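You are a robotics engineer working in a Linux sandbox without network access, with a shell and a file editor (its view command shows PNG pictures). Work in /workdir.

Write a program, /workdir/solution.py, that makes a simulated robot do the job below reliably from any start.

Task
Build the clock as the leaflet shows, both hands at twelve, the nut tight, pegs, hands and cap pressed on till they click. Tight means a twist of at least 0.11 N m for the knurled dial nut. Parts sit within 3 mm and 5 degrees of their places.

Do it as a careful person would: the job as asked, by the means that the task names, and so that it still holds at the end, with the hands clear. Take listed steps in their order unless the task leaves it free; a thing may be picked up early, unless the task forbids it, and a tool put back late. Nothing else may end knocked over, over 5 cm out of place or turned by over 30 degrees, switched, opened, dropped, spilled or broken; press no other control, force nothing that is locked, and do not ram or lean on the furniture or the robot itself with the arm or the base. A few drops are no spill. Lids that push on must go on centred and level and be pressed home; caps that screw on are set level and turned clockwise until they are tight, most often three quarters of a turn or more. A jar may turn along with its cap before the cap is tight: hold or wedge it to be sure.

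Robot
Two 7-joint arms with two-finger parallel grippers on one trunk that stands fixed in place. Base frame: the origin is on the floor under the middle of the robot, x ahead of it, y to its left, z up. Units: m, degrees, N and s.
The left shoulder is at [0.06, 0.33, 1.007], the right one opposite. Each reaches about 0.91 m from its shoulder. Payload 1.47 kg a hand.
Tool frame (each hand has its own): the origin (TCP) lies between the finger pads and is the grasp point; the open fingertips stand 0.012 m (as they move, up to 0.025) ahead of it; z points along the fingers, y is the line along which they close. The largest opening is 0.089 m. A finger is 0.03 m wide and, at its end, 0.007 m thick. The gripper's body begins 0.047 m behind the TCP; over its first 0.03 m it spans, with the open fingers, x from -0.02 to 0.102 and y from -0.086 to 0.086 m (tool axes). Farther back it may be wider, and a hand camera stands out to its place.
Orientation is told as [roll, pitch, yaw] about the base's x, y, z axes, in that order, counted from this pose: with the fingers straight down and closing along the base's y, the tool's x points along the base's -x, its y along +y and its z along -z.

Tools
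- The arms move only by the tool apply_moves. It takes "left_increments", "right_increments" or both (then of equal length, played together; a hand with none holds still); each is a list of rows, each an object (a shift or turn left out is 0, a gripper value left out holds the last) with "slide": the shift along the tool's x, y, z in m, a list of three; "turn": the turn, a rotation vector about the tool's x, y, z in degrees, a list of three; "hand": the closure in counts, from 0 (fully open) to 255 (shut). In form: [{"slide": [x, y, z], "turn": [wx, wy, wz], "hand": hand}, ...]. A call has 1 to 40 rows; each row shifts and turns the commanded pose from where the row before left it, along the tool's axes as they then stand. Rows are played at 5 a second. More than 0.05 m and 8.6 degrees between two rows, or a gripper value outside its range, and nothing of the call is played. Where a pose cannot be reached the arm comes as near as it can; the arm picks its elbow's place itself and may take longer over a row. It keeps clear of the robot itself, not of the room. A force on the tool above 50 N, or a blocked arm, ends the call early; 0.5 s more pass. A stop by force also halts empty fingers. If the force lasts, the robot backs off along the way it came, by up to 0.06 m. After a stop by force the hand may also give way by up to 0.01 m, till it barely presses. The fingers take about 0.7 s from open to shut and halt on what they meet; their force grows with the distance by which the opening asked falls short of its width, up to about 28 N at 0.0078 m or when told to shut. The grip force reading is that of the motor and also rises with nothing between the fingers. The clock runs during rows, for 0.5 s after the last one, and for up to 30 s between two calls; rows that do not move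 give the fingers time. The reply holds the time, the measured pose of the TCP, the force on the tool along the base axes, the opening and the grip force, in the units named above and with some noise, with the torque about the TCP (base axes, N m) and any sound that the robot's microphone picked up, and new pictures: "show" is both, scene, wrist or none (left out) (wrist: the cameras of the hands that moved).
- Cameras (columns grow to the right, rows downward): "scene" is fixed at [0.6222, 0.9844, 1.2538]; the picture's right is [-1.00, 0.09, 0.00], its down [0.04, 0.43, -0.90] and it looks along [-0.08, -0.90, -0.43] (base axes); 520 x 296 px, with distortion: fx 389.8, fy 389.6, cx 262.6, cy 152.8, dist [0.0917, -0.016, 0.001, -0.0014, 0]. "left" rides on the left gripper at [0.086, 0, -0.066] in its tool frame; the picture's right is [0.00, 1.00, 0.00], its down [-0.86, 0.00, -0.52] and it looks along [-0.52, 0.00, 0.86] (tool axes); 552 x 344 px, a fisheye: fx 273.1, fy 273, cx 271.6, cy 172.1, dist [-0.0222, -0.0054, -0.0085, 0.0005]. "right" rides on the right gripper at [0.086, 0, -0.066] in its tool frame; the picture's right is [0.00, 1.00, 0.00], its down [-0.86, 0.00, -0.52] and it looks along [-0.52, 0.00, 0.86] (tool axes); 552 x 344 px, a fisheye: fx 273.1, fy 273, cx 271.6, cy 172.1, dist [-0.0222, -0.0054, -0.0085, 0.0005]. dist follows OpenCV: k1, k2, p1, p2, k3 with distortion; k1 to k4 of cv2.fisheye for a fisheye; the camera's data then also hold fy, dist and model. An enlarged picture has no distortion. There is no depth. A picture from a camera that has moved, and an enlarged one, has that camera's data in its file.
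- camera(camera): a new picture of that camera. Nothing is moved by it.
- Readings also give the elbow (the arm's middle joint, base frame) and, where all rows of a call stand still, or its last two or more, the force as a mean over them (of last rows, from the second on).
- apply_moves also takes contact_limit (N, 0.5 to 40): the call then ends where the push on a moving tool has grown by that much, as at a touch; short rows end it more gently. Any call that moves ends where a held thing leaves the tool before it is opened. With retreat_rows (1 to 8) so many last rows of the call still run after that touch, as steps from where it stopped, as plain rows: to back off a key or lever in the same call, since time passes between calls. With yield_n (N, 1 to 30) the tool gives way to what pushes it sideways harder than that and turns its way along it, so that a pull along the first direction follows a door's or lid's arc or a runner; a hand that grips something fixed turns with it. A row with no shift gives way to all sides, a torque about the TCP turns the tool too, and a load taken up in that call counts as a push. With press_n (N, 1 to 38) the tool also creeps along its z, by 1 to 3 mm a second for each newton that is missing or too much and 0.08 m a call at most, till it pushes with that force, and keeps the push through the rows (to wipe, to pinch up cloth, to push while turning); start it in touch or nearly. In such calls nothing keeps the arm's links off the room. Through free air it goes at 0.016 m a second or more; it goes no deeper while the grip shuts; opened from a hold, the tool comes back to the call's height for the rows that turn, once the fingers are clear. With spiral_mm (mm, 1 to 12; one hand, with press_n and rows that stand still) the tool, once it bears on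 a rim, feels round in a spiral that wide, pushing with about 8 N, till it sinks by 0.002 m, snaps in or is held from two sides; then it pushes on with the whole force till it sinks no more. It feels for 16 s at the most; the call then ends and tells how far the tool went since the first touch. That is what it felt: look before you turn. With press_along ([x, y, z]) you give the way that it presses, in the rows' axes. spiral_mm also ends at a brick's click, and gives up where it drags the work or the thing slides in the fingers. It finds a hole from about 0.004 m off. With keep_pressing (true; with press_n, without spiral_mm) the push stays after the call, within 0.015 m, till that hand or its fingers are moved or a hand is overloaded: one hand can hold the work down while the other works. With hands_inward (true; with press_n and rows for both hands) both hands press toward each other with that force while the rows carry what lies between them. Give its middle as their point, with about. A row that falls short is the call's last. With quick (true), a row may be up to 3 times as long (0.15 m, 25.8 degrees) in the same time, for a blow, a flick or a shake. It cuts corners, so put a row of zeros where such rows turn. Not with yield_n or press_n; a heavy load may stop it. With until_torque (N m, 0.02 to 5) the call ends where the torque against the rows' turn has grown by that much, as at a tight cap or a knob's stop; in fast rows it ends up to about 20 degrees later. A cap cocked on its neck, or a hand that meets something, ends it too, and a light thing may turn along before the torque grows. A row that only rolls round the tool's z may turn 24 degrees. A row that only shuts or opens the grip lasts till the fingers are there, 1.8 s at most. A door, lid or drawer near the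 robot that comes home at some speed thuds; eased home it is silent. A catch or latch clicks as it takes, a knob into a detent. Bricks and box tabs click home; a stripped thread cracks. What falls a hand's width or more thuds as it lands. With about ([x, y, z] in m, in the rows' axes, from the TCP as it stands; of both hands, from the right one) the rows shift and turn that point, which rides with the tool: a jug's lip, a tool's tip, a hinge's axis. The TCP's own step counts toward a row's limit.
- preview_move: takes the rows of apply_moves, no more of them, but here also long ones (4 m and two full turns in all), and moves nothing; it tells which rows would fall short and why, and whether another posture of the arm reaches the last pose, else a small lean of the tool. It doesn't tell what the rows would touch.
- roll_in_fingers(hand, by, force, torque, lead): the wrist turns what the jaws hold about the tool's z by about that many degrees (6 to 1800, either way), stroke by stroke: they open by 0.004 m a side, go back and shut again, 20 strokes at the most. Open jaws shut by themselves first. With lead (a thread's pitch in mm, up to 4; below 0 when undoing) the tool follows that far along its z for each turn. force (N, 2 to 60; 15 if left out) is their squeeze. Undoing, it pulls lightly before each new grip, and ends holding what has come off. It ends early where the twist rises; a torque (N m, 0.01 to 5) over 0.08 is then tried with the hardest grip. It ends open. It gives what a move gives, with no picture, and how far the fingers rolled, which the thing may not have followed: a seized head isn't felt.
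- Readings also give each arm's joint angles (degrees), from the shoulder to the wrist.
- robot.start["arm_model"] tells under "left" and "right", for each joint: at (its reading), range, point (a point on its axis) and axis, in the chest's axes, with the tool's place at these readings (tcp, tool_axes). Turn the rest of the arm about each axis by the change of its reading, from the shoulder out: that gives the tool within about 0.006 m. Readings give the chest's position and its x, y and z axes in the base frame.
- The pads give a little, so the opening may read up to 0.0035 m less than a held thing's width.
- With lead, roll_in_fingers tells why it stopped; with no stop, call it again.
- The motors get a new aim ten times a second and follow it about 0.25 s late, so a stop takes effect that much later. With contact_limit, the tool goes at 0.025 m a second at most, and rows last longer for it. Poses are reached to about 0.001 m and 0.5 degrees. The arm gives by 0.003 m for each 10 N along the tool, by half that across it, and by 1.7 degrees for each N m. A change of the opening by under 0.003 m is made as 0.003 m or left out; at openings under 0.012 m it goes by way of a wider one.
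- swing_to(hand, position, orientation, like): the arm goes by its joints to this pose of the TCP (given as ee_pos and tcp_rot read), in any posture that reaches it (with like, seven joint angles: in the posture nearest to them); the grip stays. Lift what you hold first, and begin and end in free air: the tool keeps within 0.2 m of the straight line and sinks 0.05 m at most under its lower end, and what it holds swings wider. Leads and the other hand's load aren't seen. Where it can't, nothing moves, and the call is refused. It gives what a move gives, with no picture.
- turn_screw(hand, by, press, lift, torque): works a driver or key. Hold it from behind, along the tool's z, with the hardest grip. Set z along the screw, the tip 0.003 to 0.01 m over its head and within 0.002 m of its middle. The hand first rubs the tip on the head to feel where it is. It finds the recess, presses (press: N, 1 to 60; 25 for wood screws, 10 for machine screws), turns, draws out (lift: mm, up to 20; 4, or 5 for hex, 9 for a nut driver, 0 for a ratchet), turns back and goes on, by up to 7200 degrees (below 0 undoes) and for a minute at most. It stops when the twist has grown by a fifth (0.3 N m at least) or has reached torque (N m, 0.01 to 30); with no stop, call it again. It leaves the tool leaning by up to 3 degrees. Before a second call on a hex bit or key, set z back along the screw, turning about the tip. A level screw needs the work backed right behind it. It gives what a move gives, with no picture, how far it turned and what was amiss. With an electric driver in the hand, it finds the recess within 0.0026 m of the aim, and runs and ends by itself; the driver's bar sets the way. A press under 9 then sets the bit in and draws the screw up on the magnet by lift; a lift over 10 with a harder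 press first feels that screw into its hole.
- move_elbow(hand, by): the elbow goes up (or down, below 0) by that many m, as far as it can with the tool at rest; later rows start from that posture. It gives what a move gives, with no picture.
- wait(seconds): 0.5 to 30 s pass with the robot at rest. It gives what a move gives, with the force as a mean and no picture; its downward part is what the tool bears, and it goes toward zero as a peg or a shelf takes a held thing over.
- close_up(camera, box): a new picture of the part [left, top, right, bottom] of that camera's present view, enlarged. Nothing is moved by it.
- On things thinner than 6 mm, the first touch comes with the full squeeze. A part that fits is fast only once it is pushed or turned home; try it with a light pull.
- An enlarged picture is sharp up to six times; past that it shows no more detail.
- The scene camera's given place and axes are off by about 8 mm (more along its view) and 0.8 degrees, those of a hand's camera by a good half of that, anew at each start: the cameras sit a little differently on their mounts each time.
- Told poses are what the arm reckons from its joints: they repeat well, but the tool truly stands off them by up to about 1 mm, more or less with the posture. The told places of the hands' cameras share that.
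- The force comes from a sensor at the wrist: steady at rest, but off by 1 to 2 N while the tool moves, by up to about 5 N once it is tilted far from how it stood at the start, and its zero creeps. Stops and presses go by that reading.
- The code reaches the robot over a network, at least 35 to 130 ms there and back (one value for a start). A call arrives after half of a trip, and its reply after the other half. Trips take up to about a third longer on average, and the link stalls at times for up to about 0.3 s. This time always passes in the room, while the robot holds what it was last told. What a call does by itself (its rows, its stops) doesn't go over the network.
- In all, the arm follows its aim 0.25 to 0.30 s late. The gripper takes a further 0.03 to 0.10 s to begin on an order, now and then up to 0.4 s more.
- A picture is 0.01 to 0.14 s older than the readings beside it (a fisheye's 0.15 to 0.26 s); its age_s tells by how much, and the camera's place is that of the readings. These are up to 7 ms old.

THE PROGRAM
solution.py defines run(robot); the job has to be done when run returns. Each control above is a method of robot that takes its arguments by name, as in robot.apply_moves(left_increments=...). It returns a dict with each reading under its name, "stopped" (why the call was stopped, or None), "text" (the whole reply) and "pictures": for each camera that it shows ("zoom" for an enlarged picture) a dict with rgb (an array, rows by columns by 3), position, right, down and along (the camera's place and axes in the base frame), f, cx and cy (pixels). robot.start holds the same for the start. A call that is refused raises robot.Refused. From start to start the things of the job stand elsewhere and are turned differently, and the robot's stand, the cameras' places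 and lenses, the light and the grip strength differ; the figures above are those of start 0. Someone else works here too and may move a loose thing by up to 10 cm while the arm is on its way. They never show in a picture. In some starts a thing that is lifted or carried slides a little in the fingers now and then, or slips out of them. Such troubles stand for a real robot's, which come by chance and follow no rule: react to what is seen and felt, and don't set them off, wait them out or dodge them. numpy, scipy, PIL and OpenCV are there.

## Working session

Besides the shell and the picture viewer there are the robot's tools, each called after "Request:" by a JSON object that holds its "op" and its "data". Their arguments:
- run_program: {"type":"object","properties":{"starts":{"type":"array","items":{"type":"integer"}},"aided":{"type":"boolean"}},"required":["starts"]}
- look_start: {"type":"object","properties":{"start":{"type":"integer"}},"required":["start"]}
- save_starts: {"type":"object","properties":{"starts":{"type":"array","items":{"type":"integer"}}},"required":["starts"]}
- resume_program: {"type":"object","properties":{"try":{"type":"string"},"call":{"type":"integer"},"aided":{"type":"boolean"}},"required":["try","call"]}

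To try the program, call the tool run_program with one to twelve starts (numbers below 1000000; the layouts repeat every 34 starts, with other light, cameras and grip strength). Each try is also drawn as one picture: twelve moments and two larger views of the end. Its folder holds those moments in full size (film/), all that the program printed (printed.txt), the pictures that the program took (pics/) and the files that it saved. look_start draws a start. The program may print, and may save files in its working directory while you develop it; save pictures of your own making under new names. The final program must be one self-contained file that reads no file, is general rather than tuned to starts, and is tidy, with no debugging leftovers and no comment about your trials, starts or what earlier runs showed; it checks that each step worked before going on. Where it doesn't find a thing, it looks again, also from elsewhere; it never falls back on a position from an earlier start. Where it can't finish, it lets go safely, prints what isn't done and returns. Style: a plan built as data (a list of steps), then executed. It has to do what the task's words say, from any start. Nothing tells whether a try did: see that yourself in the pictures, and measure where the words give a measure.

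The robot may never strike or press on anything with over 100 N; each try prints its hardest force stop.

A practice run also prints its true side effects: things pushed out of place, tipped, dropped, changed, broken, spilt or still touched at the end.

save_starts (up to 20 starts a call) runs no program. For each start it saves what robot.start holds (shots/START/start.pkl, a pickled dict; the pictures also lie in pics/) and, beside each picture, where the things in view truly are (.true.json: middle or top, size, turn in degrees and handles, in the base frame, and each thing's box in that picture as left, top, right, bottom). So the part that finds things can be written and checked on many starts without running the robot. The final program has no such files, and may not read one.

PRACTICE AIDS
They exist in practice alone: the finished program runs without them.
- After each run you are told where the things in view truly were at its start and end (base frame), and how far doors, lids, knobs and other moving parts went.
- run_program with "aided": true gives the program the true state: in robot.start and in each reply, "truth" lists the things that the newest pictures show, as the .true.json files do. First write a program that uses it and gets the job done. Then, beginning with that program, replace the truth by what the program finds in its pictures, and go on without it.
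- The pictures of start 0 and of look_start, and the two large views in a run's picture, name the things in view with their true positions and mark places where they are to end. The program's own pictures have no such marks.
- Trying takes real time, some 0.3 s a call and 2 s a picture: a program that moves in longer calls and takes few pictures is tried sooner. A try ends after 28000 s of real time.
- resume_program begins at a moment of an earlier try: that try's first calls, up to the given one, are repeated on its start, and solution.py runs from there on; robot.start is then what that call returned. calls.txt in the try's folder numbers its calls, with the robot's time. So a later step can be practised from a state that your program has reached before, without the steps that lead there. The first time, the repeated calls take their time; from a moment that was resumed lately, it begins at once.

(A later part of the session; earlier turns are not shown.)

```bash
cd /workdir && cat src/f_steps.py
```

```text
# ---------------------------------------------------------------- the steps

class Step:
    """One step of the leaflet: a part is put in its place, seen to sit there, and made fast."""

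    kind, seat = None, 0.0         # the kind of part, and the height of its underside in the clock
    travel = 0.0                   # how much higher it may sit until it is made fast
    lows, tilts = (1.2, 3.0, 4.5), (32, 42, 22, 52)

    def __init__(self, bench):
        self.bench, self.arm = bench, bench.right
        self.part = self.kind and self.kind(bench.mm)

    def attempt(self, again):
        if not (again and self.part and self.sits()):
            self.place()
            if not self.sits():
                raise Trouble("the part does not sit in its place")
        self.fasten()

    def place(self):
        raise NotImplementedError

    def fasten(self):
        pass

    def give_up(self):
        """Puts down what is still held."""
        for arm in self.bench.arms:
            if arm.grip:
                self.bench.lay_down(arm, *self.bench.free_room(arm))

    def home(self, arm):
        """The part's pose in the finished clock."""
        return self.bench.on_clock(arm, self.seat)

    def goal(self, arm, grip, home):
        return grip.tool(home) if self.part.keyed else grip.upright(home.p, arm.bearing(home.p))

    def can_place(self, arm, grip):
        goal = self.goal(arm, grip, self.home(arm))
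        return arm.reaches(goal + [0.004, 0, -0.01]) and arm.reaches(goal + [0.004, 0, 0.07])

    def grips(self, arm, pose):
        """The grips with which this arm can take the part from its pose into the clock."""
        if not is_upright(pose):
            return []
        heading = heading_of(pose.R[:, 0]) if self.part.keyed else arm.bearing(pose.p)
        return [grip for grip in upright_grips(self.part, pose, heading, self.lows, self.tilts)
                if self.can_place(arm, grip)]

    def take(self):
        self.arm = self.bench.take(self.part, self.grips)
        return self.arm

    def is_seen(self, lifts):
        """Looks whether the part is in its place, or higher by one of the lifts."""
        self.bench.sight_clock(self.arm)
        home, part = self.home(self.arm), self.part
        view = self.arm.view(home.p, part.extent + 0.01)
        pose, quality = max((part.fit([view], home + lift * part.mm * UP, (1, 1, 3, 0, 0, 4)) for lift in lifts),
                            key=lambda fit: fit[1])
        log('sits', pstr(home.inverse() @ pose), round(quality, 2), round(part.likeness([view], pose), 1))
        show(view, [part.solid(pose)], 'sits')
        return quality > 0.4 and apart(pose.p, home.p) < 2.5 * MM

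    def sits(self):
        return self.is_seen({0.0, self.travel / 2, self.travel})


class FindCase(Step):
    """The case stays where it stands; it serves to calibrate the cameras."""

    def place(self):
        for arm in (self.bench.left, self.bench.right):
            self.bench.calibrate_arm(arm)

    def sits(self):
        return np.linalg.norm(self.bench.left.clock.p - self.bench.right.clock.p) < 4 * MM


class SurveyPegs(Step):
    """A look over the pegs tells where their tray is, and the shades of their paints in this light."""

    def place(self):
        bench, self.shades = self.bench, {"orange": [], "teal": []}
        for shift in [(-0.06, -0.28), (-0.06, -0.36), (-0.06, -0.18), (0.03, -0.3)]:
            spot = bench.middle + [*shift, 0]
            arm, view = bench.overview(spot)
            show(view, [], 'over')
            for colour, shades in self.shades.items():
                peg = Peg(bench.mm, colour)
                poses = sorted((pose for _, pose in bench.spot(arm, view, peg, spot)),
                               key=lambda pose: -peg.likeness([view], pose))
                shades += [view.shade_at(pose(circle(3, peg.height / 2) * bench.mm)) for pose in poses[:3]]
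            if self.sits():
                for arm in bench.arms:
                    arm.shades.update({colour: tuple(np.median(shades, axis=0))
                                       for colour, shades in self.shades.items()})
                log('shades', {colour: np.round(shades, 2).tolist() for colour, shades in self.shades.items()})
                return

    def sits(self):
        return min(len(shades) for shades in self.shades.values()) >= 5


class ClearRoundCase(Step):
    """Small parts that lie where the dial will overhang are moved to a free place."""

    def strays(self):
        bench = self.bench
        arm, view = bench.overview(bench.right.clock.p + [0, -0.1, 0])
        return [(part, pose.p) for part in (Peg(bench.mm, "teal"), Peg(bench.mm, "orange"), Cap(bench.mm))
                for doubts, pose in bench.spot(arm, view, part, bench.right.clock.p + [0, -0.1, 0])
                if doubts < 1 and 72 < apart(pose.p, arm.clock.p) / bench.mm < DIAL_RADIUS + 24]

    def place(self):
        bench, self.moved = self.bench, self.strays()
        for part, spot in self.moved:
            found = bench.inspect(bench.right, part, spot)
            if found:
                bench.relocate(bench.right, part, *found)

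    def sits(self):
        return not (self.moved and self.strays())


class FitMovement(Step):
    kind, seat = Movement, POCKET_FLOOR

    def grips(self, arm, pose):
        width, heading = self.part.width * self.part.mm, heading_of(pose.R[:, 0])
        grips = [Grip(self.part, pose, pinch(pose.p + 7.5 * MM * UP, heading, tilt, width, back * MM),
                      width, 10 * MM, abs(tilt - 30) / 100)
                 for tilt, back in ((12, 13), (20, 10), (28, 7.5), (34, 7.5), (40, 7.5))]
        return [grip for grip in grips if self.can_place(arm, grip)]

    def draw_out(self, arm, shaft, pose):
        """Draws the movement by its shaft from under the dial to the nearest free place."""
        bench, width = self.bench, shaft.width * shaft.mm
        chart, room = bench.free_room(arm)
        worth = (np.minimum(room, 0.034) + np.minimum(bench.beyond_dial(chart.grid), 0.062)
                 - 0.1 * apart(chart.grid, pose.p))
        way = (chart.grid.reshape(-1, 3)[np.argmax(worth)] - pose.p) * [1, 1, 0]
        log('draw out', mm3(way))
        tool = pinch(pose.p + 41 * shaft.mm * UP, arm.bearing(pose.p), 30, width)
        bench.pick(arm, Grip(shaft, pose, tool, width, 10 * MM), 8 * MM)
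        arm.shift(way, step=4 * MM, contact_limit=4)
        arm.lower(arm.pose + -0.016 * UP)
        bench.laid[shaft.name] = arm.pose(arm.grip.held.p)
        bench.release(arm)

    def uncover(self):
        """Sees to it that the movement does not lie under the rim of the waiting dial."""
        bench, shaft, arm = self.bench, Shaft(self.bench.mm), self.bench.find_dial()
        view = arm.view(bench.dial.p, 0.18)
        chart = Chart(view, Pose(bench.on_table(arm, bench.dial.p, 30)), 0.16, 0.5 * MM)
        for spot in blobs(chart, view.tint("yellow"), 1.5 * MM, 0.15, 0.008):
            found = MM < bench.beyond_dial(spot) < 45 * bench.mm and bench.inspect(arm, shaft, spot)
            if found:
                return self.draw_out(arm, shaft, found[0])

    def place(self):
        if not self.bench.left.grip:
            self.uncover()
        bench, arm = self.bench, self.take()
        bench.travel(arm, arm.grip.tool(self.home(arm)) + arm.clock.R @ [-0.03, 0, 0.06])
        if not bench.see_clock(arm, arm.view(bench.on_clock(arm, CASE_TOP).p, 0.11)):
            raise Trouble("the case is not where it was")
        bench.look_in_hand(arm, self.part, (2, 2, 0.3, 0.3, 1, 1))
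        goal = arm.grip.tool(self.home(arm))
        bench.travel(arm, goal + 0.035 * UP, rest=0)
        if arm.lower(goal + 0.015 * UP, 4, 4 * MM) > 2 * MM:
            raise Trouble("the case is not where it was")
        bench.feel_in(arm, goal + -2 * MM * UP, 0.016, 4.5 * MM, 1.2 * MM)
        bench.release(arm)
        bench.landmark = self.part, self.seat


class Threaded(Step):
    """A part that goes over the shaft."""

    rest, slack = 0.0, 0.0         # how far above its seat it is let down to, and how much higher it may stick

    def over_shaft(self):
        """Brings the part over the shaft's tip; returns the tool's pose with the part at home."""
        bench, arm = self.bench, self.take()
        above = (SHAFT_TIP + 8 - self.seat) * bench.mm * UP
        goal = self.goal(arm, arm.grip, self.home(arm))
        bench.travel(arm, goal + (above + 0.03 * np.cross(goal.R[:, 1], UP) + 0.011 * self.part.keyed * goal.R[:, 1]))
        home = self.home(arm) + (bench.find_shaft(arm) - arm.clock.p)
        self.look_in_hand(arm)
        goal = self.goal(arm, arm.grip, home)
        arm.move(goal + above, step=0.015)
        return goal

    def look_in_hand(self, arm):
        self.bench.look_in_hand(arm, self.part, (2, 2, 0.3, 0.5, 2, 3))

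    def thread(self):
        goal, mm = self.over_shaft(), self.bench.mm
        start = (SHAFT_TIP + 2.5 - self.seat - self.rest) * mm
        return self.bench.feel_in(self.arm, goal + self.rest * mm * UP, start, self.slack * mm, 0.8 * MM)

    def place(self):
        self.thread()
        self.bench.release(self.arm, 9 * MM)


class FitRubberWasher(Threaded):
    kind, seat, rest, slack, travel = RubberWasher, MOVEMENT_TOP, 9.0, 9.0, 14.0
    lows, tilts = (-2.5,), (45, 52)

    def look_in_hand(self, arm):
        pass

    def fasten(self):
        """Rubber clings to the thread, so the fingers, astride the shaft, slide it down."""
        bench, opening = self.bench, 13.5 * MM
        arm = self.arm = bench.arm_for(self.arm.clock.p)
        top = bench.on_clock(arm, self.seat + self.part.height).p
        for tilt in range(0, 40, 2):
            goal = pinch(top, arm.bearing(top), tilt, opening, back=(15 if tilt == 0 else 6) * MM)
            if arm.reaches(goal + -3 * MM * UP):
                break
        bench.travel(arm, goal + 0.05 * UP, opening=opening)
        arm.settle(goal + 0.042 * UP, 0.5 * MM, 3)
        arm.lower(goal + -1.5 * MM * UP, 4, 2.5 * MM)
        log('ram', tilt, mm3(arm.pose.p - goal.p))
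        arm.rise(0.06)
        if not self.is_seen([0.0]):
            raise Trouble("the rubber washer is not down")


class FitDial(Step):
    """The left hand takes the dial by its near rim; the right hand's camera guides it over the shaft."""

    kind, seat = Dial, CASE_TOP

    def at_rim(self, rim, heading, lever, lifted, pitch, opening, gap=0.0):
        """The tool's pose, pitched down, with its lower finger under the rim; the dial is lifted about a pivot."""
        R, way = lean(heading, 90 - pitch) @ spin(UP, -90), level(heading)
        edge = rim + lever * (way - spin(np.cross(UP, way), lifted) @ way)
        across = spin(np.cross(UP, way), pitch) @ UP
        return Pose(edge + (opening / 2 - gap) * across + (0.016 - tip_reach(opening)) * R[:, 2], R)

    def lift(self, arm):
        bench, thickness = self.bench, self.part.thickness * self.bench.mm
        bench.find_dial()
        heading = heading_of(bench.dial.R[:, 0])
        pose = Pose(bench.on_table(arm, bench.dial.p, self.part.rests[0]), spin(UP, heading))
        rim, lever = pose.p - DIAL_RADIUS * bench.mm * level(heading), (DIAL_RADIUS + 35) * bench.mm
        first = self.at_rim(rim, heading, lever, 0, 35, 0.026, 0.004)
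        before = first + -0.03 * level(heading)
        bench.travel(bench.use(arm), before + 0.03 * UP, opening=0.026)
        if arm.move(before, first, step=4 * MM, contact_limit=4)["stopped"]:
            arm.shift(-0.03 * level(heading), step=0.01)
            raise Trouble("something is in the way of the dial")
        angles = [(16 * share, 35 - 19 * share) for share in np.linspace(0, 1, 13)]
        openings = [0.004 + (0.016 * np.sin(np.radians(pitch - lifted)) + thickness) / np.cos(np.radians(pitch - lifted))
                    for lifted, pitch in angles]
        rows = arm.rows([self.at_rim(rim, heading, lever, *angle, opening)
                         for angle, opening in zip(angles, openings)], 0.05, 8)
        for row, opening in list(zip(rows, openings))[::4]:
            row["hand"] = arm.counts(opening)
        arm.play(rows)
        arm.move(self.at_rim(rim, heading, lever, 16, 16, thickness), opening=0, rest=4)
        log('dial grip', 'w %.1f' % (arm.opening * 1000), arm.force, arm.joints)
        pivot = rim + lever * level(heading)
        arm.grip = Grip(self.part, pose.turned(np.cross(UP, level(heading)), 16, pivot), arm.pose, thickness, 0)
        arm.shift(0.06 * UP, step=8 * MM)
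        bench.check_hold(arm)

    def watch(self, arm, eye):
        """Corrects the dial's pose in the fingers by the other hand's camera."""
        view = eye.view(self.bench.on_clock(eye, 40).p, 0.125)
        seen = self.part.fit_holes(view, arm.pose @ arm.grip.held)
        log('watch', pstr((arm.pose @ arm.grip.held).inverse() @ seen))
        show(view, [self.part.solid(seen)], 'watch')
        arm.grip.held = arm.pose.inverse() @ seen

    def place(self):
        bench, arm, eye = self.bench, self.bench.left, self.bench.right
        if not arm.grip:
            self.lift(arm)
        bench.sight_clock(eye)
        middle = bench.on_clock(eye, 35).p
        bench.look_from(eye, middle, 0.28, 45, 8, turn=75 - eye.bearing(middle))
        eye.jaws(0)
        if not bench.see_clock(eye, eye.view(middle, 0.125)):
            raise Trouble("the case is not where it was")
        goal = lambda height: arm.grip.tool(bench.on_clock(eye, height) @ Pose(R=spin([0, 1, 0], 10)))
        arm.move(goal(95), goal(70), step=0.025, rest=3)
        log('dial over', arm.joints)
        for _ in range(2):
            self.watch(arm, eye)
            arm.settle(goal(62), 0.3 * MM, 5)
        bench.feel_in(arm, goal(48), 14 * bench.mm, 2 * MM, 1.5 * MM)
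        self.watch(arm, eye)
        bench.feel_in(arm, goal(35.5), 12.5 * bench.mm, 2 * MM, 0.7 * MM)
        view = eye.view(middle, 0.125)
        log('hanger %.2f' % hanger_shown(view, eye.clock, bench.mm))
        show(view, [], 'hanger')
        if hanger_shown(view, eye.clock, bench.mm) < 0.15:
            raise Trouble("the case is not where it was")
        bench.face, bench.landmark, bench.dial = DIAL_TOP, (Sleeve(bench.mm), 0.0), None
        self.ease_down(arm, 10, 160 * bench.mm)

    def ease_down(self, arm, slope, lever):
        """The fingers open and sink from under the rim of the sloping dial, whose far side bears already."""
        heading = heading_of(arm.pose.R[:, 2])
        rim = arm.pose.p - self.at_rim(np.zeros(3), heading, lever, slope, slope, arm.grip.width).p
        arm.grip = None
        for lifted, pitch, opening in ((9.5, 12, 0.010), (7, 22, 0.022), (3, 30, 0.036), (-1, 35, 0.044)):
            arm.move(self.at_rim(rim, heading, lever, lifted, pitch, opening), opening=opening, step=3 * MM, sweep=2)
        back = arm.pose + -0.04 * level(heading)
        arm.move(back, back + 0.1 * UP, step=0.01)

    def sits(self):
        bench, eye = self.bench, self.bench.right
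        if bench.face != DIAL_TOP:
            return False
        view = bench.sight_clock(eye)
        off = self.home(eye).inverse() @ self.part.fit_holes(view, self.home(eye))
        log('sits', pstr(off))
        return np.linalg.norm(off.p) < 3 * MM and np.linalg.norm(Pose().turn_to(off)) < 2

    def give_up(self):
        arm = self.bench.left
        if arm.grip:
            self.bench.park(arm)
            arm.lower(arm.grip.tool(arm.grip.source), 3, 3 * MM)
            self.ease_down(arm, 16, (DIAL_RADIUS + 35) * self.bench.mm)


class Pressed(Step):
    """A part that is pushed home till it clicks: in the grip first, and then with the fingertips."""

    astride, clicked = 0.0, False

    def press_in_grip(self, height):
        arm, arm.clicked = self.arm, False
        point, arm.grip = arm.grip.held.p, None
        arm.press(26, height + 2 * MM, point)
        self.bench.release(arm)
        self.clicked = arm.clicked

    def fasten(self):
        if not self.clicked:
            arm = self.arm = self.bench.arm_for(self.home(self.arm).p)
            arm.clicked, top = False, self.home(arm).p + self.part.height * self.bench.mm * UP
            height = self.bench.push_home(arm, top, self.astride, self.travel * self.bench.mm)
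            self.clicked = arm.clicked or -3 * MM < height < -1.0 * MM
            if not (self.clicked and self.sits()):
                raise Trouble(f"the {self.part.name} has not clicked")


class FitPeg(Pressed):
    lows, tilts, travel = (2.0,), (25, 35, 45, 55), Peg.stem

    def __init__(self, bench, colour, hour):
        super().__init__(bench)
        self.part, self.hour = Peg(bench.mm, colour), hour

    def home(self, arm):
        return Pose(self.bench.hole(arm, self.hour))

    def tilt_for(self, arm):
        """The least lean with which an arm reaches the hole; None if it does not."""
        home, width = self.home(arm), self.part.width * self.part.mm
        return next((tilt for tilt in range(30, 61, 5) if self.can_place(
            arm, Grip(self.part, home, pinch(home.p, arm.bearing(home.p), tilt, width), width, 0))), None)

    def grips(self, arm, pose):
        if abs(pose.R[2, 2]) < 0.15 and self.tilt_for(self.bench.other(arm)):
            return stem_grips(self.part, pose)
        return super().grips(arm, pose)

    def place(self):
        bench, arm, stem = self.bench, self.take(), Peg.stem * self.bench.mm
        if arm.grip.width < Peg.radius * bench.mm:
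            arm = self.arm = bench.hand_over(arm, self.tilt_for(bench.other(arm)))
        hole = self.home(arm).p
        bench.travel(arm, self.goal(arm, arm.grip, Pose(hole)) + (0.033 * UP - 0.02 * level(arm.bearing(hole))))
        view = arm.view(hole, 0.03)
        holes = dark_holes(Chart(view, Pose(hole), 0.01, 0.15 * MM), 2.9 * bench.mm)
        log('hole', mm3(holes - hole))
        show(view, [], 'hole')
        if not len(holes):
            raise Trouble(f"the hole at {self.hour} is not where it was")
        bench.look_in_hand(arm, Crown(self.part), (2, 2, 0.3, 1, 1, 0))
        goal = self.goal(arm, arm.grip, Pose(holes[0]))
        beside = goal + 5.5 * MM * unit((arm.clock.p - hole) * [1, 1, 0])
        arm.move(beside + (stem + 6 * MM) * UP, step=0.01)
        face = arm.lower(beside)
        log('face %.1f' % ((face - stem) * 1000))
        arm.rise(2 * MM)
        self.press_in_grip(bench.feel_in(arm, goal, face + 2 * MM, face - 1.2 * MM, 2 * MM))

    def fasten(self):
        super().fasten()
        self.bench.pegs[self.hour] = self.part.colour
        self.bench.laid.pop(self.part.name, None)


class FitBrassWasher(Threaded):
    kind, seat, rest, slack = BrassWasher, DIAL_TOP, 4.6, 2.5
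    lows, tilts = (-3.0,), (35, 45, 52)


class FitNut(Threaded):
    kind, seat, rest, slack = Nut, 29.0, 1.0, 4.2
    twist = 0.13                   # N m, to be read at least

    def at_nut(self, arm, turn, tilt):
        """The tool's pose with the TCP on the shaft and the fingertips beside the nut."""
        foot = self.bench.on_clock(arm, self.seat + 1.8).p
        pose = Pose(foot, lean(arm.bearing(foot) + turn, tilt))
        return pose + (foot[2] - lowest(pose, finger_boxes(self.part.width * self.part.mm))) * UP

    def turn(self, arm, angles, **options):
        """Turns clockwise about the shaft, pushing down so that the case stays put."""
        down = -arm.pose.R.T @ UP
        return arm.play([{"turn": (angle * down).tolist()} for angle in angles],
                        press_n=7, press_along=down.tolist(), **options)

    def try_twist(self, arm, idle):
        """Turns on in small steps until the pads slip; returns the twist that the nut took."""
        twists = []
        for _ in range(14):
            self.turn(arm, (2.5, 0, 0, 0), keep_pressing=True)
            twists.append(arm.moment[2] - idle)
            if len(twists) > 4 and not 0.06 < np.mean(twists[-3:]) < 0.19:
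                break
        log('twists', np.round(twists, 2))
        return np.mean(twists[-min(6, len(twists) - 2):])

    def fasten(self):
        bench = self.bench
        arm = self.arm = bench.arm_for(self.arm.clock.p)
        opening = self.part.width * bench.mm + 8 * MM
        bench.sight_clock(arm)
        tilt = next((tilt for tilt in range(6, 40, 2) if arm.reaches(self.at_nut(arm, 60, tilt) + [0.004, 0, -0.008])
                     and arm.reaches(self.at_nut(arm, -60, tilt) + [0.004, 0, -0.008])), 40)
        start, stiff = self.at_nut(arm, 60, tilt), False
        bench.travel(arm, start + 0.04 * UP, opening=opening)
        if arm.lower(start, 4, 4 * MM) > 2 * MM:
            raise Trouble("the nut is not where it was")
        for _ in range(26):
            arm.settle(start, 0.35 * MM, 3)
            idle = np.mean([arm.shift(np.zeros(3)) and arm.moment[2] for _ in range(6)]) if stiff else 0.0
            arm.jaws(0)
            if arm.opening < opening - 0.012:
                raise Trouble("the nut is not in the fingers")
            tight = stiff and self.try_twist(arm, idle) > self.twist
            stiff = not stiff and bool(self.turn(arm, [5] * 24, until_torque=0.11)["stopped"])
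            log('stroke', tilt, stiff, tight, arm.moment, mm3(arm.pose.p - start.p))
            arm.shift(np.zeros(3))
            arm.jaws(opening)
            if tight:
                return arm.rise(0.05)
            arm.move(start + MM * UP, rest=0)
        raise Trouble("the nut does not get tight")


class FitHand(Threaded, Pressed):
    astride = 7 * MM

    def place(self):
        self.press_in_grip(self.thread())

    def fasten(self):
        super().fasten()
        self.bench.landmark = self.part, self.seat


class FitHourHand(FitHand):
    kind, seat, slack, travel = HourHand, 38.0, 5.5, 7.0


class FitMinuteHand(FitHand):
    kind, seat, slack, travel = MinuteHand, 45.4, 9.0, 13.0


class FitCap(Threaded, Pressed):
    kind, seat, travel = Cap, 52.3, 7.0

    def look_in_hand(self, arm):
        self.bench.look_in_hand(arm, Crown(self.part), (2, 2, 0.3, 1, 1, 0))

    def place(self):
        goal, arm = self.over_shaft(), self.arm
        beside = goal + 4.2 * self.bench.mm * goal.R[:, 1]
        arm.settle(beside + 0.01 * UP, 0.4 * MM, 3)
        tip = arm.lower(beside)
        log('tip %.1f' % (tip * 1000))
        arm.rise(2 * MM)
        self.press_in_grip(self.bench.feel_in(arm, goal, tip + 2 * MM, tip - 1.2 * MM, 0.9 * MM))


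# ---------------------------------------------------------------- the job

PLAN = [
    ("find the case", FindCase),
    ("look over the pegs", SurveyPegs),
    ("clear the table round the case", ClearRoundCase),
    ("put the movement in the case", FitMovement),
    ("put the rubber washer on the shaft", FitRubberWasher),
    ("put the dial on", FitDial),
    *[(f"press an orange peg in at {hour}", FitPeg, "orange", hour) for hour in (12, 3, 6, 9)],
    *[(f"press a teal peg in at {hour}", FitPeg, "teal", hour) for hour in (1, 2, 4, 5, 7, 8, 10, 11)],
    ("put the brass washer on the shaft", FitBrassWasher),
    ("screw the nut tight", FitNut),
    ("press the hour hand on at twelve", FitHourHand),
    ("press the minute hand on at twelve", FitMinuteHand),
    ("press the cap on", FitCap),
]
TRIES = 8


def succeeds(robot, action, *details):
    try:
        action(*details)
        return True
    except (Trouble, robot.Refused) as trouble:
        log('TROUBLE', trouble)
        print("  trouble:", trouble)
        return False


def carry_out(robot, step):
    """Does a step, again if need be, or else lets go safely; tells whether it is done."""
    for count in range(TRIES):
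        if succeeds(robot, step.attempt, count > 0):
            return True
        succeeds(robot, step.bench.recover)
    succeeds(robot, step.give_up)
    return False


def run(robot):
    bench, left_over = Bench(robot), []
    for name, kind, *details in PLAN:
        if left_over or not carry_out(robot, kind(bench, *details)):
            left_over.append(name)
    for arm in bench.arms:
        succeeds(robot, bench.park, arm)
    print("Not done: " + "; ".join(left_over) if left_over else "The clock is built.")
```

```bash
cd /workdir && cat src/e_bench.py
```

```text
# ---------------------------------------------------------------- the work place

# Offsets at which to feel for a hole, the nearest first, in units of their spacing.
FEELERS = [np.zeros(3)] + [ring * level(60 * (k + 0.5) / ring) for ring in (1, 2) for k in range(6 * ring)]


class Bench:
    """What is known of the table and the clock, and the ways of handling things on them.

    Each arm keeps its own idea of the clock's pose, as the arms' errors differ; its origin is on the table.
    """

    def __init__(self, robot):
        self.left, self.right = self.arms = Arm(robot, "left"), Arm(robot, "right")
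        self.left.clock = self.right.clock = Pose([0.68, 0.0, 0.74])
        self.mm, self.middle = MM, None
        self.face, self.pegs = CASE_TOP, {}
        self.landmark = None           # the part by which the shaft is told, and its height
        self.dial = None               # the dial's pose while it waits on its stand
        self.laid = {}                 # where a part was last put down or missed
        self.misses = []               # the tool's poses at grips that failed
        self.seen = {"left": [], "right": []}

    def other(self, arm):
        return self.right if arm is self.left else self.left

    def on_table(self, arm, point, height=0.0):
        return np.r_[point[:2], arm.clock.p[2] + height * self.mm]

    def on_clock(self, arm, height):
        return arm.clock + height * self.mm * UP

    def hole(self, arm, hour):
        return arm.clock(self.mm * (RING_RADIUS * level(-30 * hour) + DIAL_TOP * UP))

    def tray(self, side):
        """The middle of the parts that were seen on one side."""
        return np.median(self.seen[side] or [self.middle + [-0.05, 0.3 if side == "left" else -0.3, 0]], axis=0)

    # -- getting about

    def travel(self, arm, goal, **options):
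        """Up, across and down."""
        if apart(goal.p, arm.pose.p) > 0.02 or np.linalg.norm(arm.pose.turn_to(goal)) > 10:
            arm.swing(goal, arm.clock.p[2] + 0.095)
        return arm.move(goal, **{"rest": 3, "step": 0.025, **options})

    def park(self, arm):
        """Takes an arm out of the other's way; the dial waits over the place that it came from."""
        rest = Pose([0.46, np.copysign(0.48, arm.shoulder[1]), arm.shoulder[2]], lean(0, 25))
        if arm.grip and isinstance(arm.grip.part, Dial):
            arm.move(arm.grip.tool(arm.grip.source) + 0.06 * UP, step=0.025)
        elif np.linalg.norm(arm.pose.p - rest.p) > 0.02:
            self.travel(arm, rest, rest=1)

    def use(self, arm):
        """Makes room for an arm."""
        self.park(self.other(arm))
        return arm

    def arm_for(self, point):
        beside = point[1] - self.right.clock.p[1]
        if abs(beside) > 0.09:
            return self.use(self.left if beside > 0 else self.right)
        return self.use(min(self.arms, key=lambda arm: apart(arm.shoulder, point)))

    def look_from(self, arm, point, distance, tilt=20.0, above=12.0, aside=0.0, turn=0.0):
        """Brings the camera over a point, leaning further where the reach asks for it."""
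        for more in sorted(range(-30, 40, 3), key=abs):
            pose = arm.aim(point, distance, arm.bearing(point) + turn, tilt + more, above, aside)
            if arm.reaches(pose) and lowest(pose, hand_boxes(arm.opening)) > arm.clock.p[2] + 0.075:
                return self.travel(arm, pose)
        raise OutOfSight("a place cannot be looked at")

    # -- the clock

    def heading_by_hanger(self, view, ring, table):
        """The heading of twelve o'clock, where the red hanger is; None if that is not seen."""
        scores = [hanger_shown(view, Pose([*ring[:2], table], spin(UP, ring[4] + 30 * hour)), ring[3] / RING_RADIUS)
                  for hour in range(12)]
        return ring[4] + 30 * np.argmax(scores) if max(scores) > 0.25 else None

    def calibrate_arm(self, arm):
        """Seeks the case, and learns from it the camera's mount, the table's height and the kit's size."""
        self.use(arm)
        for shift in [(0, 0), (0, -0.12), (0, 0.12), (-0.1, 0), (0.1, 0)]:
            spot = self.other(arm).clock.p + [*shift, 0.02]
            self.look_from(arm, spot, 0.33, 25, 5)
            view = arm.view(spot, 0.2)
            for ring in rings_among(dark_holes(Chart(view, Pose(spot), 0.22, 0.5 * MM), 2.7 * MM), 8):
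                if self.heading_by_hanger(view, ring, ring[2] - CASE_TOP * MM) is None:
                    continue
                ring = calibrate(arm, ring)
                self.mm = 0.995 * ring[3] / RING_RADIUS
                table = ring[2] - CASE_TOP * self.mm + 1.2 * MM
                self.look_from(arm, ring[:3], 0.28)
                view = arm.view(ring[:3], 0.14)
                around = view.pixels(np.r_[ring[:2], table] + circle(88 * self.mm))
                grey = np.median([sample(view.rgb[..., c], around) for c in range(3)], axis=1)
                arm.grey = arm.grey * grey / grey.mean()
                heading = self.heading_by_hanger(view, ring, table)
                if heading is not None:
                    arm.clock = Pose([*ring[:2], table], spin(UP, heading))
                    self.middle = arm.clock.p
                    log('calibrated', arm.side, pstr(arm.clock), self.mm)
                    return arm.jaws(0.03)
        raise Trouble("the case is not found")

    def see_clock(self, arm, view):
        """Finds the clock in a view by its holes and pegs; tells whether that worked."""
        face = self.on_clock(arm, self.face).p
        marks = [dark_holes(Chart(view, Pose(face), 0.22, 0.5 * MM), 2.75 * self.mm)]
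        for colour in set(self.pegs.values()):
            heads = Chart(view, Pose(face + Peg.height / 2 * self.mm * UP), 0.22, 0.5 * MM)
            marks.append(blobs(heads, view.tint(colour), 4 * MM, 0.3, 0.01)[:16] - heads.plane.p + face)
        before = heading_of(arm.clock.R[:, 0])
        for ring in sorted(rings_among(np.vstack(marks), 7), key=lambda ring: apart(ring[:3], face)):
            heading = self.heading_by_hanger(view, ring, arm.clock.p[2])
            if heading is None and apart(ring[:3], face) < 0.01:
                heading = before + wrap(ring[4] - before, 30)
            if heading is not None and abs(ring[3] / self.mm / RING_RADIUS - 1) < 0.03:
                shift = self.on_table(arm, ring) - arm.clock.p
                log('clock', arm.side, mm3(shift), round(wrap(heading), 2))
                for each in self.arms:
                    each.clock = Pose(each.clock.p + shift, spin(UP, heading))
                return True
        return False

    def sight_clock(self, arm):
        """Looks at the clock, and round about if it has been moved; returns the view."""
        self.use(arm)
        for shift in [(0, 0), (0, 0.08), (0, -0.08), (-0.08, 0), (0.06, 0)]:
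            spot = self.on_clock(arm, self.face).p + [*shift, 0]
            self.look_from(arm, spot, 0.27)
            view = arm.view(spot, 0.16 if any(shift) else 0.125)
            show(view, [], 'clock')
            if self.see_clock(arm, view):
                return view
        raise Trouble("the clock is not found")

    def obstacles(self, arm):
        """Points on the clock as it stands and on the waiting dial, for the hand to keep clear of."""
        radius = DIAL_RADIUS if self.face == DIAL_TOP else 71.2
        rings = [circle(r, self.face - 1, int(2 * r)) for r in np.arange(radius, 48, -6)]
        posts = [block((0, 83, 90), (-3, 3), range(6, 32, 5)), block((0,), (0,), range(32, 60, 4))]
        pegs = [RING_RADIUS * level(-30 * hour) + circle(Peg.radius, DIAL_TOP + height, 12)
                for hour in self.pegs for height in (4, Peg.height)]
        waiting = [self.dial(self.mm * circle(DIAL_RADIUS, Dial.thickness, 180))] if self.dial else []
        return np.vstack([arm.clock(self.mm * np.vstack(rings + posts + pegs)), *waiting])

    def find_shaft(self, arm):
        """The foot of the shaft, by a close look from where the arm is."""
        part, height = self.landmark
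        view = arm.view(self.on_clock(arm, 45).p, 0.025)
        pose, quality = part.fit([view], self.on_clock(arm, height), (2, 2, 0, 0, 0, 2))
        log('shaft', mm3(pose.p - self.on_clock(arm, height).p), round(quality, 2))
        show(view, [part.solid(pose)], 'shaft')
        if quality < 0.4:
            raise Trouble("the shaft is not where it was")
        return self.on_table(arm, pose.p)

    # -- finding parts

    def is_built_in(self, arm, point):
        """Whether what is seen at a point is the hanger or something that is fitted already."""
        places = [arm.clock(np.array([97, 0, 0]) * self.mm), arm.clock.p]
        return any(apart(point, place) < 0.012 for place in places + [self.hole(arm, hour) for hour in self.pegs])

    def rests_at(self, arm, part, point):
        if self.face == DIAL_TOP and apart(point, arm.clock.p) < DIAL_RADIUS * self.mm:
            return (DIAL_TOP,)
        if apart(point, arm.clock.p) < 71.2 * self.mm:
            return CASE_TOP, POCKET_FLOOR
        return part.rests

    def overview(self, spot):
        arm = self.arm_for(spot)
        self.look_from(arm, self.on_table(arm, spot), 0.31, 16, 15)
        return arm, arm.view(self.on_table(arm, spot), 0.15)

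    def spot(self, arm, view, part, middle):
        """The poses in an overview at which the part seems to lie, each after its doubts, the best first."""
        rests = {*part.rests, *self.rests_at(arm, part, arm.clock.p)}
        found = []
        for pose, quality in part.sightings([view], self.on_table(arm, middle), 0.14, rests, 1,
                                            lambda pose, rest: rest in self.rests_at(arm, part, pose.p)):
            log('  spot', part.name, mm3(pose.p), round(quality, 2), round(part.likeness([view], pose), 1))
            plainness = part.likeness([view], pose) / part.plain
            if (quality > 0.45 or plainness > 0.8) and not self.is_built_in(arm, pose.p):
                faint = plainness < 0.65 or quality < 0.45
                failures = sum(apart(miss.p, pose.p) < 0.025 for miss in self.misses)
                found.append((faint + 0.5 * failures + 0.2 * (quality < 0.8) + 0.1 * (not is_upright(pose)), pose))
                if not faint and all(apart(pose.p, old) > 0.015 for old in self.seen[arm.side]):
                    self.seen[arm.side].append(pose.p)
        return sorted(found, key=lambda entry: entry[0])

    def candidates(self, part):
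        """Places to look for a part: where it was left, its side of the table, then all the rest."""
        first = self.laid.pop(part.name, None)
        if first is not None:
            yield first
        spots = self.middle + block((-0.11, 0.07), np.arange(-0.54, 0.55, 0.18), (0,))
        near = self.tray(part.side) if first is None else first
        spots = spots[np.argsort(apart(spots, near))]
        for middles in ([near, *spots[:4]], spots[4:], spots[:8] + [-0.05, 0.08, 0]):
            doubtful = []
            for middle in middles:
                try:
                    arm, view = self.overview(middle)
                except OutOfSight:
                    continue
                show(view, [], 'over')
                for doubts, pose in self.spot(arm, view, part, middle)[:3]:
                    if doubts < 1:
                        yield pose.p
                    elif all(apart(pose.p, other) > 0.01 for other in doubtful):
                        doubtful.append(pose.p)
            yield from doubtful[:5]

    def inspect(self, arm, part, spot):
        """Looks at a place from three sides; returns the part's pose there and the things round it, or None."""
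        rests, views = self.rests_at(arm, part, spot), []
        middle = self.on_table(arm, spot, rests[0] + 6)
        for tilt, aside in ((38, 30), (38, -30), (16, 0)):
            self.look_from(arm, middle, 0.22, tilt, 15, aside)
            views.append(arm.view(middle, 0.045 + part.extent))
        for pose, quality in part.sightings(views, self.on_table(arm, spot), 0.025, rests, 3)[:1]:
            log('inspect', part.name, pstr(pose), 'tilt %.0f' % angle_between(pose.R[:, 2], UP), round(quality, 2), round(part.likeness(views, pose), 1))
            show(views[-1], [part.solid(pose)], 'inspect')
            afloat = part.height < 2 and np.abs((pose.p[2] - arm.clock.p[2]) / self.mm - rests).min() > 2.5
            if quality > 0.5 and part.convinces(views, pose) and not (afloat or self.is_built_in(arm, pose.p)):
                things = [self.obstacles(arm), pose(part.spared * self.mm)]
                if rests == part.rests:
                    things.append(surroundings(views, part, pose, arm.clock.p[2]))
                return pose, np.vstack(things)
        return None

    def find(self, part):
        for spot in self.candidates(part):
            arm = self.arm_for(spot)
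            with suppress(OutOfSight):
                found = self.inspect(arm, part, spot)
                if found:
                    return (arm, *found)
        raise Trouble(f"no {part.name} is found")

    def find_dial(self):
        """Notes where the dial waits; returns the arm that looks at it."""
        part = Dial(self.mm)
        for shift in [(0.04, 0.32), (0.04, 0.42), (0.04, 0.22), (-0.06, 0.32), (0.12, 0.32), (0, 0.1)]:
            spot = self.middle + [*shift, 0]
            for _ in range(3):
                arm, view = self.overview(spot)
                show(view, [], 'dial')
                poses = part.guesses(view, self.on_table(arm, spot, part.rests[0]), 0.2)
                if not poses:
                    break
                if apart(poses[0].p, spot) < 0.03:
                    self.dial = part.fit_holes(view, poses[0])
                    log('dial', pstr(self.dial), (self.dial.p[2] - arm.clock.p[2]) / self.mm)
                    return arm
                spot = poses[0].p
        raise Trouble("the dial is not found")

    def beyond_dial(self, points):
        """How far outside the waiting dial's rim some points lie."""
        return apart(points, self.dial.p) - DIAL_RADIUS * self.mm if self.dial else np.inf

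    # -- handling parts

    def check_hold(self, arm):
        if not arm.holds():
            raise Trouble(f"the {arm.grip.part.name} is not in the fingers")

    def pick(self, arm, grip, lift=0.018):
        part, pose = grip.part, grip.source
        self.laid[part.name] = pose.p
        self.travel(arm, grip.tool(pose) + 0.035 * UP, opening=grip.opening)
        view = arm.view(pose.p, part.extent)
        closer, quality = part.fit_at_rest([view], pose)
        log('close', mm3(closer.p - pose.p), round(quality, 2), 'w %.1f' % (grip.width * 1000), 'cost %.2f' % grip.cost, pstr(grip.held))
        show(view, [part.solid(closer)], 'close')
        if quality < 0.3 or apart(closer.p, pose.p) > 3.5 * MM:
            raise Trouble(f"the {part.name} has moved")
        tool = grip.tool(closer if quality > 0.55 else pose)
        self.misses.append(tool)
        arm.settle(tool + 0.018 * UP, 0.4 * MM, 3)
        if arm.lower(tool, 3, 3 * MM) > (3.5 if part.height < 2 else 2.0) * MM:
            raise Trouble(f"something is in the way of the {part.name}")
        idle = arm.force
        arm.jaws(0.915 * grip.width if part.soft else 0, rest=1 + 3 * part.soft)
        log('picked', mm3(arm.pose.p - tool.p), 'w %.1f' % (arm.opening * 1000), arm.force, arm.squeeze)
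        grip.held.p += arm.pose.local(tool.p) * [1, 0, 1]
        if not grip.ready:
            grip.width = min(grip.width, max(arm.opening, part.height * self.mm))
        arm.grip = grip
        self.check_hold(arm)
        arm.shift(4 * MM * UP, step=2 * MM, rest=3)
        log('weight', np.round(idle - arm.force, 1))
        if idle[2] - arm.force[2] > 2.0:
            arm.shift(-3 * MM * UP, step=MM)
            self.release(arm)
            raise Trouble(f"the fingers hold more than the {part.name}")
        arm.shift((lift - 4 * MM) * UP, step=5 * MM, rest=0)
        self.check_hold(arm)
        self.misses.pop()

    def look_in_hand(self, arm, part, spread):
        """Corrects the held part's pose in the fingers by a picture."""
        self.check_hold(arm)
        held = arm.grip.held
        view = arm.hand_view(held.p, part.extent)
        seen, quality = part.fit([view], held, spread)
        log('in hand', mm3(seen.p - held.p), np.round(held.turn_to(seen), 1), round(quality, 2))
        show(view, [part.solid(seen)], 'hand')
        if quality > 0.5:
            arm.grip.held = seen
        return quality

    def free_room(self, arm):
        """A chart of the place where this arm's parts have lain, and the distance to the nearest thing in it."""
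        middle = self.on_table(arm, self.tray(arm.side) + [0.04, 0, 0], TRAY_FLOOR)
        self.look_from(self.use(arm), middle, 0.3, 16, 15)
        view = arm.view(middle, 0.19)
        chart = Chart(view, Pose(middle + 4 * MM * UP), 0.19, MM)
        taken = binary_opening(chart.drawn(view.colourful()) > 0.5, np.ones((2, 2)))
        taken |= (apart(chart.grid, arm.clock.p) < 0.115) | (self.beyond_dial(chart.grid) < 0.015)
        return chart, distance_transform_edt(~taken & view.unhidden(chart.grid)) * chart.pitch

    def lay_down(self, arm, chart, room, tip=0.0):
        """Puts what the arm holds on the roomiest place, tipped by so many degrees."""
        grip, part, options = arm.grip, arm.grip.part, []
        tool = grip.tool(grip.source)
        tilt = np.degrees(np.arctan2(tool.R[2, 0], -tool.R[2, 2])) + tip
        shifts = MM * block(range(-50, 91, 5), range(-140, 141, 5), (0,))
        places = self.on_table(arm, chart.plane.p, TRAY_FLOOR) + shifts
        for turn in range(-90, 91, 10):
            pose = Pose(R=lean(arm.bearing(chart.plane.p) + turn, tilt) @ grip.held.R)
            pose = pose + -np.vstack(part.solid(pose))[:, 2].min() * UP
            lying = isinstance(part, Peg) and is_lying(pose)
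            prints = np.vstack([footprint(each, pose) for each in [grip] + (stem_grips(part, pose)[:1] if lying else [])])
            gaps = sample(room, chart.cells(places[:, None] + prints)).min(axis=1)
            askew = angle_between(pose.R[:, 0], arm.clock.R[:, 0]) / 10 if part.keyed else abs(turn) / 90
            askew += lying * (angle_between(pose.R[:, 2], level(arm.bearing(chart.plane.p))) / 80) ** 4
            worths = np.minimum(gaps / MM, 10) - 25 * np.linalg.norm(shifts, axis=1) - askew
            options += [(worths[best], pose + places[best]) for best in np.argsort(-worths)[:200:4]]
        blocked = []
        for worth, pose in sorted(options, key=lambda option: -option[0]):
            if (arm.reaches(grip.tool(pose) + [0.008, 0, -0.008]) and apart(pose.p, arm.shoulder) < 0.7
                    and all(apart(pose.p, place) > 0.02 for place in blocked)):
                self.travel(arm, grip.tool(pose) + 0.03 * UP, rest=1)
                self.check_hold(arm)
                height = arm.lower(grip.tool(pose) + -0.009 * UP, step=2.5 * MM) - 0.009
                log('laid', mm3(pose.p), 'worth %.1f' % worth, mm3(arm.pose.p - grip.tool(pose).p))
                if height < 3 * MM or len(blocked) > 2:
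                    self.laid[part.name] = pose.p
                    return self.release(arm)
                blocked.append(pose.p)
                arm.rise(0.04)
        raise Trouble(f"there is no free place for the {part.name}")

    def release(self, arm, room=7 * MM):
        arm.grip = None
        arm.jaws(min(arm.opening + room, WIDEST))
        arm.rise(0.045)

    def choose(self, arm, grips, things, least):
        """The best of the grips; those that have failed once count less, and after that not at all."""
        for grip in grips:
            tool = grip.tool(grip.source)
            grip.cost += sum(apart(miss.p, tool.p) < 6 * MM and np.linalg.norm(miss.turn_to(tool)) < 8
                             for miss in self.misses) ** 4
        return best_grip(arm, [grip for grip in grips if grip.cost < 16], things, least)

    def relocate(self, arm, part, pose, things):
        """Carries a part to a free place, and tips it there if it lies on a wrong face."""
        grips = lambda: loose_grips(part, pose, arm.bearing(pose.p))
        tipping = self.choose(arm, [grip for grip in grips() if grip.tips and part.must_tip(pose)], things, 0)
        grip = tipping or self.choose(arm, grips(), things, -3 * MM)
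        if grip is None:
            self.misses.append(pose)
            raise Trouble(f"the {part.name} cannot be gripped")
        log('relocate', 'tips' if tipping else '', 'gap %.1f' % (1000 * clearance(grip, things)))
        room = self.free_room(arm)
        self.pick(arm, grip)
        self.lay_down(arm, *room, 60 if tipping else 0)

    def take(self, part, ready_grips):
        """Picks a part up by one of the grips that ready_grips(arm, pose) lists; returns the arm."""
        for arm in self.arms:
            if arm.grip and arm.grip.ready:
                return self.use(arm)
            if arm.grip:
                self.lay_down(arm, *self.free_room(arm))
        for _ in range(5):
            arm, pose, things = self.find(part)
            grip = self.choose(arm, ready_grips(arm, pose), things, 0.9 * MM)
            if grip:
                grip.ready = True
                self.pick(arm, grip)
                return arm
            self.relocate(arm, part, pose, things)
        raise Trouble(f"the {part.name} does not come to lie so that it can be taken")

    def hand_over(self, giver, tilt):
        """The other hand takes, by its head and leaning so much, the peg that the giver holds by its stem."""
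        taker, peg = self.other(giver), giver.grip.part
        sign, width = np.sign(taker.shoulder[1]), peg.width * self.mm
        offer = spin([0, 1, 0], -30) @ lean(90 * sign, 45 + tilt / 2)

        def taking(pose):
            axes = Pose(pose.p, axes_about(pose.R[:, 2], -offer[:, 2]))
            return Grip(peg, axes, axes @ pinch(2 * MM * UP, 0, tilt, width), width, 11 * MM)

        over_tray = self.on_table(giver, self.tray(giver.side), 100)
        for place in np.linspace([0.6, *over_tray[1:]], [0.56, 0.0, over_tray[2]], 12):
            tool = Pose(place - offer @ giver.grip.held.p, offer)
            grip = taking(tool @ giver.grip.held)
            if giver.reaches(tool) and taker.stretch(grip.tool(grip.source)) < 0.515:
                break
        self.travel(giver, tool + -0.05 * offer[:, 2])
        if self.look_in_hand(giver, peg, (0.3, 2, 2, 3, 2, 0)) < 0.3:
            giver.grip.ready = False
            raise Trouble(f"the {peg.name} sits badly in the fingers")
        grip = taking(tool @ giver.grip.held + (taker.clock.p - giver.clock.p))
        axis = grip.source.R[:, 2]
        self.travel(taker, grip.tool(grip.source) + (0.05 * axis + [0, 0.05 * sign, 0]), opening=grip.opening, rest=1)
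        giver.move(tool, step=0.02)
        pose = giver.pose @ giver.grip.held + (taker.clock.p - giver.clock.p)
        taker.move(taking(pose).tool(taking(pose).source) + 0.018 * axis, step=0.015, rest=3)
        view = taker.view(pose.p, 0.025)
        seen, quality = peg.fit([view], pose, (2, 2, 0.5, 1, 1, 0))
        log('meet', mm3(pose.p), mm3(pose.local(seen.p)), round(quality, 2), 'tilt', tilt, giver.joints, taker.joints)
        show(view, [peg.solid(seen)], 'meet')
        grip = taking(seen if quality > 0.5 else pose)
        taker.move(grip.tool(grip.source), step=4 * MM, contact_limit=4)
        self.check_hold(giver)
        taker.jaws(0)
        log('taken', mm3(taker.pose.p - grip.tool(grip.source).p), 'w %.1f' % (taker.opening * 1000), taker.force)
        grip.held.p += taker.pose.local(grip.tool(grip.source).p) * [1, 0, 1]
        taker.grip, grip.ready, grip.source = grip, True, Pose()
        self.check_hold(taker)
        giver.jaws(0.014)
        giver.grip = None
        giver.move(giver.pose + -0.02 * axis, giver.pose + -(0.02 * axis + 0.08 * offer[:, 2]), step=0.015)
        return self.use(taker)

    def feel_in(self, arm, goal, start, through, spacing):
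        """Lowers a held part from start toward the goal, trying round about until it gets under through."""
        for offset in FEELERS:
            target = goal + spacing * offset
            arm.settle(target + start * UP, 0.3 * MM, 4)
            height = arm.lower(target)
            if height > through and apart(arm.pose.p, target.p) > 0.6 * MM:
                height = arm.lower(Pose([*arm.pose.p[:2], goal.p[2]], goal.R), 3.5)
            log('feel', mm3(spacing * offset), mm3(arm.pose.p - target.p), 'through %.1f' % (through * 1000))
            if height < through:
                return height
            self.check_hold(arm)
            start = height + 2 * MM
        arm.grip.ready = False
        raise Trouble(f"the {arm.grip.part.name} does not go into place")

    def push_home(self, arm, top, opening, travel):
        """Presses on a part with the fingertips until it clicks; top is where its top's middle is when home."""
        for tilt in range(10, 60, 3):
            goal = pinch(top, arm.bearing(top), tilt, opening, back=0.5 * MM)
            if arm.reaches(goal + -0.025 * UP):
                break
        self.travel(arm, goal + (travel + 0.02) * UP, opening=opening)
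        arm.settle(goal + (travel + 2 * MM) * UP, 0.4 * MM, 3)
        height = arm.lower(goal + -3 * MM * UP) - 3 * MM
        log('fingertips', 'tilt', tilt, 'height %.1f' % (height * 1000))
        height -= arm.press(38, height + 3 * MM, goal.local(top))
        arm.rise(0.04)
        return height

    def recover(self):
        """After a trouble: notes what the hands no longer hold, and lifts them clear."""
        for arm in self.arms:
            arm.shift(np.zeros(3))
            if arm.grip and not arm.holds():
                self.laid[arm.grip.part.name], arm.grip = arm.pose.p, None
            if not arm.grip and arm.squeeze > 5:
                arm.jaws(min(arm.opening + 7 * MM, WIDEST))
        if apart(self.left.pose.p, self.right.pose.p) < 0.15:
            for arm in self.arms:
                arm.shift(-0.06 * arm.pose.R[:, 2], step=0.015)
        for arm in self.arms:
            arm.rise(max(0.0, arm.clock.p[2] + 0.095 - lowest(arm.pose, finger_boxes(arm.opening))))
```

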